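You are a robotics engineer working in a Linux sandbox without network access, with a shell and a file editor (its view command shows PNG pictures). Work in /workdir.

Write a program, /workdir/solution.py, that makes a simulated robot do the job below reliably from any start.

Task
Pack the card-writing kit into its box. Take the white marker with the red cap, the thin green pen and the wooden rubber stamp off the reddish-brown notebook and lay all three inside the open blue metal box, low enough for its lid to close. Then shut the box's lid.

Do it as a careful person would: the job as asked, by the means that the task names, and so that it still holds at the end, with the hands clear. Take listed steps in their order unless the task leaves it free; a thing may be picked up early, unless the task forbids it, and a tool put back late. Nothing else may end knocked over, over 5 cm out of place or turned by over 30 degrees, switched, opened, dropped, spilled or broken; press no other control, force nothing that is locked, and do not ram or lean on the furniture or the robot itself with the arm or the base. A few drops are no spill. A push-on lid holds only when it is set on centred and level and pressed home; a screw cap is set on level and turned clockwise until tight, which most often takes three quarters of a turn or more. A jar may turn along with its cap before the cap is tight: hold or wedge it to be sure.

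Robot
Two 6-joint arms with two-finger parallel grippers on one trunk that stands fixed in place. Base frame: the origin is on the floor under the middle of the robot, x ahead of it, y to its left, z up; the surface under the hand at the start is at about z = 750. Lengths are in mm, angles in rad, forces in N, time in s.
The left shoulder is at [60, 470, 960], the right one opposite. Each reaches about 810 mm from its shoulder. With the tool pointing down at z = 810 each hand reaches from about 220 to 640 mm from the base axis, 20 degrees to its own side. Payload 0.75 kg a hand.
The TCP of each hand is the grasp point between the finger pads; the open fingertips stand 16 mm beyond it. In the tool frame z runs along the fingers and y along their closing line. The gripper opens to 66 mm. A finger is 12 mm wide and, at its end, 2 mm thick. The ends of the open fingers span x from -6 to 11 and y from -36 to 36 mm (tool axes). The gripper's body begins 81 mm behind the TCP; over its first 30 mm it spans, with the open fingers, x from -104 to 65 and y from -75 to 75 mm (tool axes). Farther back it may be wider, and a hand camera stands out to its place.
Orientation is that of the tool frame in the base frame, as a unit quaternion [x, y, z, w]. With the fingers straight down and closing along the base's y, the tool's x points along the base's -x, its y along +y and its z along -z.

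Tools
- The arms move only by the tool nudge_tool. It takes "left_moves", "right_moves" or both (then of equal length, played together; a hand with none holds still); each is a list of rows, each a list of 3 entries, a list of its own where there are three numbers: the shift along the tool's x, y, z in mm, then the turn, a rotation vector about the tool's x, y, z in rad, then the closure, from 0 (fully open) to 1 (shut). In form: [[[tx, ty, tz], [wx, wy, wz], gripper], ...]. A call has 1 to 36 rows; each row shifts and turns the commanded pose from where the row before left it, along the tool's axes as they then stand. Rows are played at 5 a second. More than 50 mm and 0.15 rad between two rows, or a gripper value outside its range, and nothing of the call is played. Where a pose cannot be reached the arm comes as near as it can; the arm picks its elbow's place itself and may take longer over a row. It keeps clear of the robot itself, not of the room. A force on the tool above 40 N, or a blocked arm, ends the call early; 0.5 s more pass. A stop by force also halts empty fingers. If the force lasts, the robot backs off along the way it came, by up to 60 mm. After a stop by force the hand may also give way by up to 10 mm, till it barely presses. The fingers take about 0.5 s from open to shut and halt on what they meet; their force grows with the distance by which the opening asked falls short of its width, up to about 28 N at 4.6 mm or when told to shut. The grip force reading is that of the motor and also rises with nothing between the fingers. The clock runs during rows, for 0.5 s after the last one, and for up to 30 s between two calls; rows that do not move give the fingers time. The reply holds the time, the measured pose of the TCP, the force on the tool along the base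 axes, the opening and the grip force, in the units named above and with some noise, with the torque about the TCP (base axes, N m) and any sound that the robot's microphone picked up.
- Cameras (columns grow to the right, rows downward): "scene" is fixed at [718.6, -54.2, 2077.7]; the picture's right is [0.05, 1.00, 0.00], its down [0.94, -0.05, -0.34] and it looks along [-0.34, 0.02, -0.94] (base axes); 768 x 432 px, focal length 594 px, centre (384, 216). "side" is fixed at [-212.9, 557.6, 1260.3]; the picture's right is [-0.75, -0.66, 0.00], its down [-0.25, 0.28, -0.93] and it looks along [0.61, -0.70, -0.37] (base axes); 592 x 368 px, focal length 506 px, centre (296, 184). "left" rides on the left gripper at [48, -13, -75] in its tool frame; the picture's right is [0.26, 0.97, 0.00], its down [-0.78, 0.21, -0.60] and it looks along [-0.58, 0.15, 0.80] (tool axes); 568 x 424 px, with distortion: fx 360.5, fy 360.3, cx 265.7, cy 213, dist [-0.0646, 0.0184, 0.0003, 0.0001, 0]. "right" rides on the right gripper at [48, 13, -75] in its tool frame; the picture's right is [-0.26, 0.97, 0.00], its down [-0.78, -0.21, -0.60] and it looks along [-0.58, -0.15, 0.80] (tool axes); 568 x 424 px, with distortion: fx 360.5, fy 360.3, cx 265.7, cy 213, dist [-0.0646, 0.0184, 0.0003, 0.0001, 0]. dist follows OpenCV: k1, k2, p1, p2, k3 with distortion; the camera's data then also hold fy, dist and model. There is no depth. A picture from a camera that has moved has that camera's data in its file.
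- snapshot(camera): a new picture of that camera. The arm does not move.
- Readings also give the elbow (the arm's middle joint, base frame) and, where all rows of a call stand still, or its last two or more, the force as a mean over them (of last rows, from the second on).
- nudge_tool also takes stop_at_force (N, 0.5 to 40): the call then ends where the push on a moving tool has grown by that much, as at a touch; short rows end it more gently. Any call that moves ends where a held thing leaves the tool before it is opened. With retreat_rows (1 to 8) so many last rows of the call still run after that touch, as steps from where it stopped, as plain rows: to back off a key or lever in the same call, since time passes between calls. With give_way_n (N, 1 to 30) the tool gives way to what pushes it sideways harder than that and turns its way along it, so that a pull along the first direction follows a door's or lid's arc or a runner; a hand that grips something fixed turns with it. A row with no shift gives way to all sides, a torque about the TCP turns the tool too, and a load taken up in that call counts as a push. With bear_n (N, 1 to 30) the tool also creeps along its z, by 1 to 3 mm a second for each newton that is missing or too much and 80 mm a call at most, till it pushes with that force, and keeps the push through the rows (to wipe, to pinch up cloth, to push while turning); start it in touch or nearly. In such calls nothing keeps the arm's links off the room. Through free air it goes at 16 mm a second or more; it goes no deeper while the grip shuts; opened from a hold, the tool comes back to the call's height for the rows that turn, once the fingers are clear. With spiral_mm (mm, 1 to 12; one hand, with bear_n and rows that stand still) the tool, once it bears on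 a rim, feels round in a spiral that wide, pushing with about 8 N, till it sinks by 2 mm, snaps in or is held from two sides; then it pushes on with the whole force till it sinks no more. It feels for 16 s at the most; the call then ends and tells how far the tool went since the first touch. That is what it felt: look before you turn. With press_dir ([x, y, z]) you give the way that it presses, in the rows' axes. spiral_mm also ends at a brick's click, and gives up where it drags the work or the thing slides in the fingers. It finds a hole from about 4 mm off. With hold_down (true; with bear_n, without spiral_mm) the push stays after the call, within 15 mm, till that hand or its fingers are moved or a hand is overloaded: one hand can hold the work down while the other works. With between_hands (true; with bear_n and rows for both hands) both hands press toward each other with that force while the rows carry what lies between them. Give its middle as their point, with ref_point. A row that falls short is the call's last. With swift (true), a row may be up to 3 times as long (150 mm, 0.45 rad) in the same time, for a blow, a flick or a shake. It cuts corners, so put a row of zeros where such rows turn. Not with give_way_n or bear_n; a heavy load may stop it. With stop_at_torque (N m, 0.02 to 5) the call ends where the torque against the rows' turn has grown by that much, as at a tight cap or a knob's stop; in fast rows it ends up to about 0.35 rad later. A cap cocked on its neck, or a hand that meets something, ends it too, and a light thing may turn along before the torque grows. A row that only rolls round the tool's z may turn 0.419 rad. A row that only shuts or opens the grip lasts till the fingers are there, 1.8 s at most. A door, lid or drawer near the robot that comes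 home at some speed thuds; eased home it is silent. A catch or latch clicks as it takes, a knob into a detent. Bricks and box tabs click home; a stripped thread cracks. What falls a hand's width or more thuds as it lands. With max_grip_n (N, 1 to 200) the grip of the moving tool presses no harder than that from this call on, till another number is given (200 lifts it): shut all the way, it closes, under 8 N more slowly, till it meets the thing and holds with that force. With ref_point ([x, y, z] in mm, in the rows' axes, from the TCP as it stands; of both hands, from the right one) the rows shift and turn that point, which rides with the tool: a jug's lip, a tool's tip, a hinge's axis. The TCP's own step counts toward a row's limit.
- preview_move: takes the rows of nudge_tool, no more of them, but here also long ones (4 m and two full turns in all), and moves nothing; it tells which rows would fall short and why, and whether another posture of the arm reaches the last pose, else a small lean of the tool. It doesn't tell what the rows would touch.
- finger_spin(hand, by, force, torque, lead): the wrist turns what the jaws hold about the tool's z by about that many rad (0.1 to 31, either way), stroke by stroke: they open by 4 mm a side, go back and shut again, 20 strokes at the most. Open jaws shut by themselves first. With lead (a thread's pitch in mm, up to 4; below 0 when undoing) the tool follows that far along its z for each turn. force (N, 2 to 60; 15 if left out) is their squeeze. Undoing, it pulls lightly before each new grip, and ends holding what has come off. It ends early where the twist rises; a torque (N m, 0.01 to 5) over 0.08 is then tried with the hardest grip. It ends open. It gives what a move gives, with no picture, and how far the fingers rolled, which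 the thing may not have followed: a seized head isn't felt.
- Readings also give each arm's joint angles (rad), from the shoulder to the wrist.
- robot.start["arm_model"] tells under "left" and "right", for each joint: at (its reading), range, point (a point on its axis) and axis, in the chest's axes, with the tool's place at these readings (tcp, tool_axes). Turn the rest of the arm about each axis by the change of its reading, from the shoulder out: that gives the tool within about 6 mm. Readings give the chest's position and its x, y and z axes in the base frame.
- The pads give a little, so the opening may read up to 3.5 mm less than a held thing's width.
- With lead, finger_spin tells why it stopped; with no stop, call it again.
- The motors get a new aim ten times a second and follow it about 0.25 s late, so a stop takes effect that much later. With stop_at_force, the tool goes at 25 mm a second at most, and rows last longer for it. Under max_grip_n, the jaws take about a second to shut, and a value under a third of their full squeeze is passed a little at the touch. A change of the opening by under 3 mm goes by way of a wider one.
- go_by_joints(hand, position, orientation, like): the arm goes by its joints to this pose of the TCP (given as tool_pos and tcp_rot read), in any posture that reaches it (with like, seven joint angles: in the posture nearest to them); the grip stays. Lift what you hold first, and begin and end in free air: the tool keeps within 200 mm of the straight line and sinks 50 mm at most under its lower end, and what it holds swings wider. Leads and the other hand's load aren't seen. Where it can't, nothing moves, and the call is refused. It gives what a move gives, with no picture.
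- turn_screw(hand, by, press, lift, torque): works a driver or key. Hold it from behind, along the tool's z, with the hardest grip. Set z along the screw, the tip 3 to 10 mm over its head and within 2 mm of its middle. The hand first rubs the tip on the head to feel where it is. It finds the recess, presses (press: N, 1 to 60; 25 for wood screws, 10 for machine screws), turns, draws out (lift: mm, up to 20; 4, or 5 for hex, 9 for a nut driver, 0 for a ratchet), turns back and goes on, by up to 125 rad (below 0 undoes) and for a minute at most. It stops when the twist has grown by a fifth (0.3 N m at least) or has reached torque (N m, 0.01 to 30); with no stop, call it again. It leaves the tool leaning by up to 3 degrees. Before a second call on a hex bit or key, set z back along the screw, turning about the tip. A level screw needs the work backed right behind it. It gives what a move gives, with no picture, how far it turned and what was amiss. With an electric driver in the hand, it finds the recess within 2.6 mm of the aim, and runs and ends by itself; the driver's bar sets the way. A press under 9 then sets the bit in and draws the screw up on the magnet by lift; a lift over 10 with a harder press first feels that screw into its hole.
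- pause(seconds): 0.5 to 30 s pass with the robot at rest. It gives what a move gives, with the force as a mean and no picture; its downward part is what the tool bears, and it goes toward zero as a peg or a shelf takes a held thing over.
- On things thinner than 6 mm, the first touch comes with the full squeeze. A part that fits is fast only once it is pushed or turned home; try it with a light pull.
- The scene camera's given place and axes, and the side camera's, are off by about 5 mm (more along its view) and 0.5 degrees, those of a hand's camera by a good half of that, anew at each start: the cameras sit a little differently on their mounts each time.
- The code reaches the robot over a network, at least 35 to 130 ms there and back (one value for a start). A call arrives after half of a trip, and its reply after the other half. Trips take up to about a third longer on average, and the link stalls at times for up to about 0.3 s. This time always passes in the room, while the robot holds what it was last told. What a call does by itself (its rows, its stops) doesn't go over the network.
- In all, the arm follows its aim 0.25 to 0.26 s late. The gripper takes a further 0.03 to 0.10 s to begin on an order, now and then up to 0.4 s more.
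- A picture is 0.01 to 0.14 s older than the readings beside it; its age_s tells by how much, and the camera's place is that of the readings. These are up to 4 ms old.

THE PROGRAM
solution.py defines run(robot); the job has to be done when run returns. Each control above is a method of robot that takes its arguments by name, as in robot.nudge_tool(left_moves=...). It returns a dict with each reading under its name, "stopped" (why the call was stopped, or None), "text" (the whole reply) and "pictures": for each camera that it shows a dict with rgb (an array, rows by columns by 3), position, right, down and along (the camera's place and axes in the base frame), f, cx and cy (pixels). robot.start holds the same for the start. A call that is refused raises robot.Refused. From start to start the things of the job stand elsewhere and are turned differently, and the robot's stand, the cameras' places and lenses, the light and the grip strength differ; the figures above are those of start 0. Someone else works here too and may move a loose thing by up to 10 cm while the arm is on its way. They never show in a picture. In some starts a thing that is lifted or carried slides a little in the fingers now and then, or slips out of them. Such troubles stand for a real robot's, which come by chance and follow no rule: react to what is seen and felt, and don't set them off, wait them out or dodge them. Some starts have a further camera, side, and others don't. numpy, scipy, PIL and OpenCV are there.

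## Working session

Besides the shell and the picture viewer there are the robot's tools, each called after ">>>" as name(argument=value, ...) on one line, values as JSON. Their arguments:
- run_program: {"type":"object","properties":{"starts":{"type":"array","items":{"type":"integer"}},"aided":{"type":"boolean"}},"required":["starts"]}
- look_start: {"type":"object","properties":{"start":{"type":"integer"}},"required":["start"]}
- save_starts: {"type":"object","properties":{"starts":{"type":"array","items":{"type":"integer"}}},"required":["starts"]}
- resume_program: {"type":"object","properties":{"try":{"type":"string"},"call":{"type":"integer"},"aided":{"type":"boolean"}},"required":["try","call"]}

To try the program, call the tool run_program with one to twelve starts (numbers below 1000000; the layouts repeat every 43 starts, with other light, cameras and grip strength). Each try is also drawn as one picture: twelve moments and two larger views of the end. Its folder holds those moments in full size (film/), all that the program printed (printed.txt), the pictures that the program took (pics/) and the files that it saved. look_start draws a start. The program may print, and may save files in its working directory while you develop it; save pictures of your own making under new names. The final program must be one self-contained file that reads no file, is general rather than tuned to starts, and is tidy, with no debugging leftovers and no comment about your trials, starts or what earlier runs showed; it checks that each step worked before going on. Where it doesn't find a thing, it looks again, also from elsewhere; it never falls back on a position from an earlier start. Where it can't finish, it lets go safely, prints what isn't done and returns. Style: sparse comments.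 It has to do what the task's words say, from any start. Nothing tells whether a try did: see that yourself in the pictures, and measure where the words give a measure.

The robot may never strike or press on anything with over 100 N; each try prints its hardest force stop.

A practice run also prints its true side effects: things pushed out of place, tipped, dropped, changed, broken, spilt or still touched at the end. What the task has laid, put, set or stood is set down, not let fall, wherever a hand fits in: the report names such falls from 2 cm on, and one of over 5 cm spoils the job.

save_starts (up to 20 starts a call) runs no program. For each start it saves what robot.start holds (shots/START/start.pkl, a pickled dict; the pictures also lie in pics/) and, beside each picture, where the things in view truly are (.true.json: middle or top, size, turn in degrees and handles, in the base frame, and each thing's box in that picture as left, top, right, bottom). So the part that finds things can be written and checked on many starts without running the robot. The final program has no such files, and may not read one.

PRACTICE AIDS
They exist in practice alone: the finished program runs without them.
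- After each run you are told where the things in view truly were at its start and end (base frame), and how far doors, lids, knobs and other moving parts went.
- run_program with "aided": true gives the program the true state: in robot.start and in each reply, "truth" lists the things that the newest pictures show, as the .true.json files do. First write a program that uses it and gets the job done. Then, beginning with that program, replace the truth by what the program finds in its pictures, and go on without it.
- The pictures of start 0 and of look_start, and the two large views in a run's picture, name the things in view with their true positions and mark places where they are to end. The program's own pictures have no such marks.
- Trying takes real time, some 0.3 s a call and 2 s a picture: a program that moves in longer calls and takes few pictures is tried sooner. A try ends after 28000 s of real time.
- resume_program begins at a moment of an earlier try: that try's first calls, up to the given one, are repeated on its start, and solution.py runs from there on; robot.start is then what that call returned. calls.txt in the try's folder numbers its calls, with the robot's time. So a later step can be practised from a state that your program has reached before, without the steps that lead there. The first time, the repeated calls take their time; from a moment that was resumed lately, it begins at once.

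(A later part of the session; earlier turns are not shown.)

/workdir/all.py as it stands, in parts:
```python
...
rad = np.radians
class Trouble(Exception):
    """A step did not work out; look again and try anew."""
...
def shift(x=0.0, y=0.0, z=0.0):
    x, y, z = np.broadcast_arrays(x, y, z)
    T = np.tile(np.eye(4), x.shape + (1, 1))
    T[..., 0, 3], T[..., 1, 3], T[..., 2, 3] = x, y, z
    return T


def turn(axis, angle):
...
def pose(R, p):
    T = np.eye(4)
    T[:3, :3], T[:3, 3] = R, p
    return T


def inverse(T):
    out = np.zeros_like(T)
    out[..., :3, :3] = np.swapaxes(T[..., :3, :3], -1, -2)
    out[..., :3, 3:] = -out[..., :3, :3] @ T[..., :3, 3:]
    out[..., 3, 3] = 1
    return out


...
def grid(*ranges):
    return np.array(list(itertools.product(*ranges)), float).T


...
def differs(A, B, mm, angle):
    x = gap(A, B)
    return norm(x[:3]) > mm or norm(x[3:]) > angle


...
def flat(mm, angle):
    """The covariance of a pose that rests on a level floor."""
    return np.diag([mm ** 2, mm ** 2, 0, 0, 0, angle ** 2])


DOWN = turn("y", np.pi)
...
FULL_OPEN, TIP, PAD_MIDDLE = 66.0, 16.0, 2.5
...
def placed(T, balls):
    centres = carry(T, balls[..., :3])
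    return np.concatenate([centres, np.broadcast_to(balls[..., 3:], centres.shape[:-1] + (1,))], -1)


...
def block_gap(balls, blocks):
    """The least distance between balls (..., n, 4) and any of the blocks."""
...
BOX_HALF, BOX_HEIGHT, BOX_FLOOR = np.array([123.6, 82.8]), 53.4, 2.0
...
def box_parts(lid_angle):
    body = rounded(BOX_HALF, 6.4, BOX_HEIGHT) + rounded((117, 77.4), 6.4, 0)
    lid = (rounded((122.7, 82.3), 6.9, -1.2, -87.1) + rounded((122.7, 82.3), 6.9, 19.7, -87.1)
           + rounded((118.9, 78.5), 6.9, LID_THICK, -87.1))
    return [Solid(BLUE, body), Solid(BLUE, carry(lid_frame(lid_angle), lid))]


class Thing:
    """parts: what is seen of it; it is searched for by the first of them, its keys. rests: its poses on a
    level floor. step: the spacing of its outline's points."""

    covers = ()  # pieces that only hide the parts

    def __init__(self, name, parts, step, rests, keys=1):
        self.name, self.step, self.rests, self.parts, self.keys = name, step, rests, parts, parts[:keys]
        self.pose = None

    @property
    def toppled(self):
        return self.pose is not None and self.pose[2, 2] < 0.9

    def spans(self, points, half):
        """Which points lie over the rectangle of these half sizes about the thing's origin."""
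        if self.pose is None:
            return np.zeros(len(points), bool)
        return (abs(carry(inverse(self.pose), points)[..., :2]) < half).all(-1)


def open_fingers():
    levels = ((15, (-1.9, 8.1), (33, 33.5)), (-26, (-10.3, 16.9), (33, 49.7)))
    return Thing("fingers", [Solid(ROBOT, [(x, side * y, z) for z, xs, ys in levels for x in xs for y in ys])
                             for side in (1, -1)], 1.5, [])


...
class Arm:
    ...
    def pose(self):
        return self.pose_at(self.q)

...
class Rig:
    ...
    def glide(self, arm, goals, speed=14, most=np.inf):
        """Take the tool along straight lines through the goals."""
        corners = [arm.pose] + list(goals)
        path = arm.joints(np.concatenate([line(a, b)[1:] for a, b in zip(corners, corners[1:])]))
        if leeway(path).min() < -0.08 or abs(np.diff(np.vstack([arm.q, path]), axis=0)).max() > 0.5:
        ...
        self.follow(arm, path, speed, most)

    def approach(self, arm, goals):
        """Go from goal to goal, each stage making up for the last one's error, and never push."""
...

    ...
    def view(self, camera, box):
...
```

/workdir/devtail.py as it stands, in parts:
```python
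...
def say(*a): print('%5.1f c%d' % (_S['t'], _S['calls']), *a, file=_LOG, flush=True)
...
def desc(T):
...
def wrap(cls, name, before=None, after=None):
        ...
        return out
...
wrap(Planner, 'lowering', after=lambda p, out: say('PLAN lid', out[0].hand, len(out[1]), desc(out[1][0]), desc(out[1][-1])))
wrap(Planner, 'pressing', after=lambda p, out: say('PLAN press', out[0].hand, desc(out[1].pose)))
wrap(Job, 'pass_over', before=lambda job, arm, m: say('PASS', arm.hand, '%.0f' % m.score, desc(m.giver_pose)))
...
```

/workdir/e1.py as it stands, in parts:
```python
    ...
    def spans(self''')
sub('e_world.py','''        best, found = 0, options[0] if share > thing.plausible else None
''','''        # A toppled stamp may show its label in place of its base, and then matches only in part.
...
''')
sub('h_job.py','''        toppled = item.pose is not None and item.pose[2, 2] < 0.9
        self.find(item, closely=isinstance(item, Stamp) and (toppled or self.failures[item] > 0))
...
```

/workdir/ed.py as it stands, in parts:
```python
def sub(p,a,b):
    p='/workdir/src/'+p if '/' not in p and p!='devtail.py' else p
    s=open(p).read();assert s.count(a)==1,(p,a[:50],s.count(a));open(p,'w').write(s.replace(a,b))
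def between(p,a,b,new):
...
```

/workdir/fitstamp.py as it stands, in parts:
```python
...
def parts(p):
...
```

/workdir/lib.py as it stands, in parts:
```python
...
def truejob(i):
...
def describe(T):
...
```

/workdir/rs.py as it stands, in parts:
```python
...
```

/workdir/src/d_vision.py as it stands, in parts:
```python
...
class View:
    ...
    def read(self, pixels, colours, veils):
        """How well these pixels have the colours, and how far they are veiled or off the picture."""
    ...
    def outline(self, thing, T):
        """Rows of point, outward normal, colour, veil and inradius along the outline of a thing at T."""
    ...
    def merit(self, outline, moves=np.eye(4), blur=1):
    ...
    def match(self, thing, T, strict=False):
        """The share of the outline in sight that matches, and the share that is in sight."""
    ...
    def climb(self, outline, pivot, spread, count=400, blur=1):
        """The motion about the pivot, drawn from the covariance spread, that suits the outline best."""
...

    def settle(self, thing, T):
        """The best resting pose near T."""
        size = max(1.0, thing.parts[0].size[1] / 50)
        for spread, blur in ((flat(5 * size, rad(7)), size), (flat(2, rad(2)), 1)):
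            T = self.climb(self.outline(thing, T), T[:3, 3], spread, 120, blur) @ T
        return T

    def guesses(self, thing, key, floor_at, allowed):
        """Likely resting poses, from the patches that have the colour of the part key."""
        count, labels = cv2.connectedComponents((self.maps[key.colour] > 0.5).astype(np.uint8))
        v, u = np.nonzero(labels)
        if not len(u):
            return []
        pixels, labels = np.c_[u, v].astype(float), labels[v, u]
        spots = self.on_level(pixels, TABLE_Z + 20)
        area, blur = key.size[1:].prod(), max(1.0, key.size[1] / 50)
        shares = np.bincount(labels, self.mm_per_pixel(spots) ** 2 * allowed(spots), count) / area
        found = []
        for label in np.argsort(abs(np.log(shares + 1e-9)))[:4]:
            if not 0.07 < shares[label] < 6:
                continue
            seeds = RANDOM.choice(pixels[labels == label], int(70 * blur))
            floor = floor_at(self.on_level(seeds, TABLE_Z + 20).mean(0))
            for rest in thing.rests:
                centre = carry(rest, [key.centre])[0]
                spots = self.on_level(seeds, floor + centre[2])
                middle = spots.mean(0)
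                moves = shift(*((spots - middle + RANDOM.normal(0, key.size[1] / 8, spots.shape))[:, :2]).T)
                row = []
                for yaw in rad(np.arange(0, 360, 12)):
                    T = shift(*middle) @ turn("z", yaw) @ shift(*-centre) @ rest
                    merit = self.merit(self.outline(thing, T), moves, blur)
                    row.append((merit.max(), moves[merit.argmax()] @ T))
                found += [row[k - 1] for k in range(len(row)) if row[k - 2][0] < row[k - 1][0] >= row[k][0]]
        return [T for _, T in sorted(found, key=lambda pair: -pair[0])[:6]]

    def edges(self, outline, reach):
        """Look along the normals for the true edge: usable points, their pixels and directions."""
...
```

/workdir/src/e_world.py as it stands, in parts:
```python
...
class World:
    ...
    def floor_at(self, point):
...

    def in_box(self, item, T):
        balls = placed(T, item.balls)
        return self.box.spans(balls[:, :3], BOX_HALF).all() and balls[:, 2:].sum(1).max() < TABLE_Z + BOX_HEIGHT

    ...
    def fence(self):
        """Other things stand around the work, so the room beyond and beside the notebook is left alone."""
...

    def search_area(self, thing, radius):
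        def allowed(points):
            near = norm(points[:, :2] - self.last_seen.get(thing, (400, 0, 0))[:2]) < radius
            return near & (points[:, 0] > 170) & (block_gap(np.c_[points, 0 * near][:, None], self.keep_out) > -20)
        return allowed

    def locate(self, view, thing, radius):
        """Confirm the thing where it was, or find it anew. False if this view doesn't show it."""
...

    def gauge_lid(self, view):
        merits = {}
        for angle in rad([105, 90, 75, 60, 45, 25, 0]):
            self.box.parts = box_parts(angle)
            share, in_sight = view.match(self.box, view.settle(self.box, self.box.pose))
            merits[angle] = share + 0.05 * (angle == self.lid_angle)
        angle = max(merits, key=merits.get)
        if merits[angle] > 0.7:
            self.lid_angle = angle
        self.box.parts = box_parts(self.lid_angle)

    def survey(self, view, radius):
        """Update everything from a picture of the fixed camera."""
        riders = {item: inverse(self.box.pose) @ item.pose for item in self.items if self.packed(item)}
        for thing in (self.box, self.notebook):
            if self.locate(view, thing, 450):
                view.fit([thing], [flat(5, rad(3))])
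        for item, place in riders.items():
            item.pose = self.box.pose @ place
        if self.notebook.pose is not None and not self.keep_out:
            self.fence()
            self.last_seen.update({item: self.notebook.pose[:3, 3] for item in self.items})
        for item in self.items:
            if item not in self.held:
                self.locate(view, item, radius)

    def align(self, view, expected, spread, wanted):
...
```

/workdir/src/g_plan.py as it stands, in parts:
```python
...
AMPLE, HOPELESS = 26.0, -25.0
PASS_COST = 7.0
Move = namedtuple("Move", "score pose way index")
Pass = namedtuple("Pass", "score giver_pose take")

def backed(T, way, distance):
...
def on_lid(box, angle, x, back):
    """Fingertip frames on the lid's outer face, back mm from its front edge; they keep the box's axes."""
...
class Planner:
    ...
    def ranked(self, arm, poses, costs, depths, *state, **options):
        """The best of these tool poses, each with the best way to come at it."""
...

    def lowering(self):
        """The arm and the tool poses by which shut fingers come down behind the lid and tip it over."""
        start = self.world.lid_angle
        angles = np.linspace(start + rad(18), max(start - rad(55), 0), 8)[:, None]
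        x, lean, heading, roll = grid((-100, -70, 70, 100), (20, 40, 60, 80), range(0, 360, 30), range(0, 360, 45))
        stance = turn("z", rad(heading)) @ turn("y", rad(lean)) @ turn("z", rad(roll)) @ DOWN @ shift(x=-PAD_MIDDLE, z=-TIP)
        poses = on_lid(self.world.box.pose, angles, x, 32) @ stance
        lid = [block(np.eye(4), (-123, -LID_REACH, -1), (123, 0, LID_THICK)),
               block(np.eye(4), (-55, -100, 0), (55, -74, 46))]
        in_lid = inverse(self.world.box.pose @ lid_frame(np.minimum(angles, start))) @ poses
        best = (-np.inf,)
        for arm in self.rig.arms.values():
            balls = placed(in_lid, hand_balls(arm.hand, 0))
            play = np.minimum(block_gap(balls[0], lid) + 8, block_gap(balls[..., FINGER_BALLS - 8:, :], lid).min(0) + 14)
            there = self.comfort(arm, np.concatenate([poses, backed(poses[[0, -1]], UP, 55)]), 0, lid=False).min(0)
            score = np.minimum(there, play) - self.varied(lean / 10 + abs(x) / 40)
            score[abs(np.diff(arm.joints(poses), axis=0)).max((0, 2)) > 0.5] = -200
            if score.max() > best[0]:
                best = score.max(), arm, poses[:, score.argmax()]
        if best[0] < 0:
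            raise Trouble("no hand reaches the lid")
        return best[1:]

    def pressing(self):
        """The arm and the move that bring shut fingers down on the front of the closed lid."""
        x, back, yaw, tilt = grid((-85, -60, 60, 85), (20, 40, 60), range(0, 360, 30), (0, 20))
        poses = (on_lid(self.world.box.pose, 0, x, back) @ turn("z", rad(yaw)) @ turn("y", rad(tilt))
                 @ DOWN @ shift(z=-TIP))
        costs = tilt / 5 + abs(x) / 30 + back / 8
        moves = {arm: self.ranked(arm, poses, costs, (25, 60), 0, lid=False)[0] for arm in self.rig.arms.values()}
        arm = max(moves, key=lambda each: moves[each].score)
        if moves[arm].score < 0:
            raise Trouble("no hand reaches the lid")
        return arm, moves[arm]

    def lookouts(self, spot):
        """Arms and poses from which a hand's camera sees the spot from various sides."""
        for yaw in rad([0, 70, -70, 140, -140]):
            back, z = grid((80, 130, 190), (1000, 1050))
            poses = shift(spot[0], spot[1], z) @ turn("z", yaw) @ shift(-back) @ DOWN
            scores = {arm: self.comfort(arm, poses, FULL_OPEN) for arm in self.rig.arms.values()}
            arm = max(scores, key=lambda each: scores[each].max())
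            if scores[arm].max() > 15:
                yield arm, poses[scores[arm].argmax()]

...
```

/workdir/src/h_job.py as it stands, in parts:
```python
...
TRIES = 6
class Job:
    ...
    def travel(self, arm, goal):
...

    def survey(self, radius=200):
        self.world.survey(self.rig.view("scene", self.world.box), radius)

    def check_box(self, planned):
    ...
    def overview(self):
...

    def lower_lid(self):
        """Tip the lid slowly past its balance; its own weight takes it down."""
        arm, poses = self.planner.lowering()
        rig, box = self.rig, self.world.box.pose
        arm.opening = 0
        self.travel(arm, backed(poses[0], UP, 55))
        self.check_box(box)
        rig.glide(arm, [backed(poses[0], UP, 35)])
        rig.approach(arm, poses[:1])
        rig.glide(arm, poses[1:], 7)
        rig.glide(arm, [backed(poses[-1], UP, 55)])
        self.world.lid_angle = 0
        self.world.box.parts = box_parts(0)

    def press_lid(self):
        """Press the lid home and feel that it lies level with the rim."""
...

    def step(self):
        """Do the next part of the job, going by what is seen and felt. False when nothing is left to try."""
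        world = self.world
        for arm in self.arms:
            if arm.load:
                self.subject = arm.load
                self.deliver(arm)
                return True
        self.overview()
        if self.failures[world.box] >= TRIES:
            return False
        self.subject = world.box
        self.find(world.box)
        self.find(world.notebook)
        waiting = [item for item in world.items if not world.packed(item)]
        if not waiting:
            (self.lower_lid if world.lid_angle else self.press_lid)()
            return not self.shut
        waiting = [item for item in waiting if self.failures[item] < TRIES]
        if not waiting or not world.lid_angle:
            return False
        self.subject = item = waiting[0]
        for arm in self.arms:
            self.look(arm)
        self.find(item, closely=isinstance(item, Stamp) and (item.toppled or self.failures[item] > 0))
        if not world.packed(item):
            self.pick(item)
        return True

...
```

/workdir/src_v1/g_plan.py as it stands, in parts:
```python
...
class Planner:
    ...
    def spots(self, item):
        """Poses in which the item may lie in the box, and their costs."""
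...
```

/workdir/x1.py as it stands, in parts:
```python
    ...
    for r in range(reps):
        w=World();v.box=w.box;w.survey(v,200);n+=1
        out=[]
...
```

```bash
cd /workdir && cp -r src src_v4 && python3 - <<'E'
from ed import *
between('d_vision.py','    def settle(self','    def guesses(','''    def settle(self, thing, T):
        """The best resting pose near T. A large thing is also slid along its sides, past inner edges."""
        size = max(1.0, thing.parts[0].size[1] / 50)
        T = self.climb(self.outline(thing, T), T[:3, 3], flat(5 * size, rad(7)), 120, size) @ T
        if size > 1:
            x, y = np.kron(np.eye(2), np.arange(-60, 61, 3))
            slid = T @ shift(x, y)
            T = slid[np.argmax(self.merit(self.outline(thing, T), slid @ inverse(T)) - abs(x + y) / 10)]
        return self.climb(self.outline(thing, T), T[:3, 3], flat(2, rad(2)), 120) @ T

''')
sub('e_world.py','''        if self.notebook.pose is not None and not self.keep_out:
            self.fence()
            self.last_seen.update({item: self.notebook.pose[:3, 3] for item in self.items})
        for item in self.items:
            if item not in self.held:
                self.locate(view, item, radius)
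''','''        if self.notebook.pose is not None:
            self.fence()
            self.last_seen = dict.fromkeys(self.items, self.notebook.pose[:3, 3]) | self.last_seen
        for item in self.items:
            if item not in self.held:
                if item.pose is not None and not self.on_floor(item):
                    item.pose = None
                self.locate(view, item, radius)
''')
sub('e_world.py','''    def in_box(self''','''    def on_floor(self, item):
        balls = placed(item.pose, item.balls)
        return abs((balls[:, 2] - balls[:, 3]).min() - self.floor_at(item.pose[:3, 3])) < 9

    def in_box(self''')
sub('e_world.py','''    def search_area(''','''    def cramped_end(self):
        """The end of the box (1 or -1 along its x) at which the lid stands among the other things, or 0."""
        corners = self.box.parts[1].corners
        gaps = block_gap(placed(self.box.pose, np.c_[corners, 0 * corners[:, 0]])[:, None], self.keep_out)
        return np.sign(corners[gaps.argmin(), 0]) if gaps.min() < -25 else 0

    def search_area(''')
sub('g_plan.py','''    def lowering(self):''','''    def fingering(self, spots, costs, **options):
        """The arm and the move that bring shut fingertips down on one of the spots."""
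        yaw, tilt = grid(range(0, 360, 30), (0, 20))
        poses = spots[:, None] @ turn("z", rad(yaw)) @ turn("y", rad(tilt)) @ FINGERTIP
        poses, costs = np.concatenate(poses), np.add.outer(costs, tilt / 5).ravel()
        moves = {arm: self.ranked(arm, poses, costs, (25, 60), 0, **options)[0] for arm in self.rig.arms.values()}
        arm = max(moves, key=lambda each: moves[each].score)
        if moves[arm].score < 0:
            raise Trouble("no hand reaches the box")
        return arm, moves[arm]

    def drawing(self, end):
        """Where to hook the fingers behind the wall at this end of the box."""
        y = np.arange(-30, 31, 15)
        return self.fingering(self.world.box.pose @ shift(end * (BOX_HALF[0] - 30), y, BOX_HEIGHT - 14), abs(y) / 6)

    def pressing(self):
        """Where to press on the front of the closed lid."""
        x, back = grid((-85, -60, 60, 85), (20, 40, 60))
        return self.fingering(on_lid(self.world.box.pose, 0, x, back), abs(x) / 30 + back / 8, lid=False)

    def lowering(self):''')
s=open('src/g_plan.py').read()
i=s.index('    def pressing(self):\n        """The arm and the move that bring');j=s.index('    def lookouts(')
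open('src/g_plan.py','w').write(s[:i]+s[j:])
sub('g_plan.py','''        stance = turn("z", rad(heading)) @ turn("y", rad(lean)) @ turn("z", rad(roll)) @ DOWN @ shift(x=-PAD_MIDDLE, z=-TIP)
''','''        stance = turn("z", rad(heading)) @ turn("y", rad(lean)) @ turn("z", rad(roll)) @ FINGERTIP
''')
sub('g_plan.py','''PASS_COST = 7.0
''','''PASS_COST = 7.0
FINGERTIP = DOWN @ shift(x=-PAD_MIDDLE, z=-TIP)
''')
sub('h_job.py','''    def lower_lid(self):''','''    def draw_box(self, end):
        """Draw the box a little toward this end, so that the lid swings free."""
        arm, move = self.planner.drawing(end)
        rig, box = self.rig, self.world.box.pose
        arm.opening = 0
        self.travel(arm, backed(move.pose, move.way, 70))
        self.check_box(box)
        rig.approach(arm, backed(move.pose, move.way, np.array([30, 0])))
        drawn = backed(move.pose, end * box[:3, 0], np.array([45, 30]))
        rig.glide(arm, [*drawn, backed(drawn[-1], move.way, 70)], 6)
        self.overview()
        if not differs(box, self.world.box.pose, 8, np.inf):
            raise Trouble("the box did not slide")

    def lower_lid(self):''')
sub('h_job.py','''        self.world.lid_angle = 0
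        self.world.box.parts = box_parts(0)
''','''        self.world.set_lid(0)
        self.overview()
        if self.world.lid_open:
            raise Trouble("the lid has not come down")
''')
sub('h_job.py','''        if not waiting:
            (self.lower_lid if world.lid_angle else self.press_lid)()
            return not self.shut
        waiting = [item for item in waiting if self.failures[item] < TRIES]
        if not waiting or not world.lid_angle:
            return False
''','''        if not waiting:
            self.close_box()
            return False
        waiting = [item for item in waiting if self.failures[item] < TRIES]
        if not waiting or not world.lid_open:
            return False
''')
sub('h_job.py','''    def step(self):''','''    def close_box(self):
        if self.world.lid_open:
            if end := self.world.cramped_end():
                self.draw_box(-end)
            self.lower_lid()
        self.press_lid()

    def step(self):''')
between('e_world.py','    def gauge_lid(','    def survey(','''    @property
    def lid_open(self):
        return self.lid_angle > rad(30)

    def set_lid(self, angle):
        self.lid_angle, self.box.parts = angle, box_parts(angle)

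    def gauge_lid(self, view):
        was, merits = self.lid_angle, {}
        for angle in rad([105, 90, 75, 60, 45, 25, 0]):
            self.set_lid(angle)
            merits[angle] = view.match(self.box, view.settle(self.box, self.box.pose))[0] + 0.05 * (angle == was)
        angle = max(merits, key=merits.get)
        self.set_lid(angle if merits[angle] > 0.7 else was)

''')
sub('devtail.py',"wrap(Planner, 'pressing'","wrap(Planner, 'drawing', after=lambda p, out, e: say('PLAN draw', out[0].hand, desc(out[1].pose)))\nwrap(Planner, 'pressing'")
E
python3 build.py devtail.py; cat > x2.py <<'E'
from lib import *
for i in range(43):
    job,s,T=truejob(i);w=job.world
    c=w.box.parts[1].corners;g=block_gap(placed(w.box.pose,np.c_[c,0*c[:,0]])[:,None],w.keep_out).min()
    for it,y in zip(w.items,(-45,45,0)): it.pose=w.box.pose@shift(-50*(y==0),y,2)@it.lying[0][0]
    o=''
    if g<10:
        e=w.cramped_end()
        arm,m=job.planner.drawing(-1);o='gap %.0f end %s %s %.0f %s'%(g,e,arm.hand,m.score,describe(m.pose))
    w.set_lid(0);arm,m=job.planner.pressing()
    if o or m.score<15:print(i,o,'press',arm.hand,'%.0f'%m.score)
E
timeout 500 python3 x2.py & timeout 560 python3 x1.py 20 '015_start112' '013_start25'; wait
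```

```text
1661 lines
0 gap -27 end 1.0 right 25 ( 333 -109  805) tilt  0 yaw  -91 press right 22
6 gap -36 end 1.0 right 25 ( 346  -63  805) tilt  0 yaw  -86 press right 22
15 gap -14 end 0 right 25 ( 342  -76  805) tilt  0 yaw  -90 press right 22
013_start25 14 ['box [23.7 11.2  0. ] 0.36/0.94', 'pen none', 'stamp [36.   0.5 -0. ] 0.63/1.00']
013_start25 15 ['box none', 'notebook [  9.3 -35.3   0. ] 0.02/0.68', 'marker none', 'pen none', 'stamp none']
013_start25 16 ['box none', 'notebook none', 'marker none', 'pen none', 'stamp none']
013_start25 17 ['box none', 'notebook none', 'marker none', 'pen none', 'stamp none']
013_start25 18 ['box none', 'notebook none', 'marker none', 'pen none', 'stamp none']
013_start25 19 ['box none', 'notebook none', 'marker none', 'pen none', 'stamp none']
015_start112 15 ['box [-9.1 26.4  0. ] 0.05/0.64', 'notebook [ 7.8 55.1  0. ] 0.10/0.55', 'marker none', 'pen none', 'stamp none']
015_start112 16 ['box none', 'notebook [-37.   90.6   0. ] -0.03/0.30', 'marker [-260.2   63.6  -14. ] 0.56/0.57', 'pen none', 'stamp none']
015_start112 17 ['box none', 'notebook none', 'marker none', 'pen none', 'stamp none']
015_start112 18 ['box none', 'notebook none', 'marker none', 'pen none', 'stamp none']
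015_start112 19 ['box none', 'notebook none', 'marker none', 'pen none', 'stamp none']
11 of 40 191 s
```

```bash
cd /workdir && sed -i 's/w=World();v.box=w.box;w.survey/w=World();v=job.rig.view("scene",w.box);w.survey/' x1.py; timeout 570 python3 x1.py 30 '015_start112' '013_start25' & timeout 570 python3 x1.py 2 '01[345]*'; wait
```

```text
013_start12 0 ['marker none']
013_start12 1 ['marker none']
014_start86 0 ['pen none']
014_start86 1 ['pen none']
0 of 60 371 s
4 of 60 405 s
```

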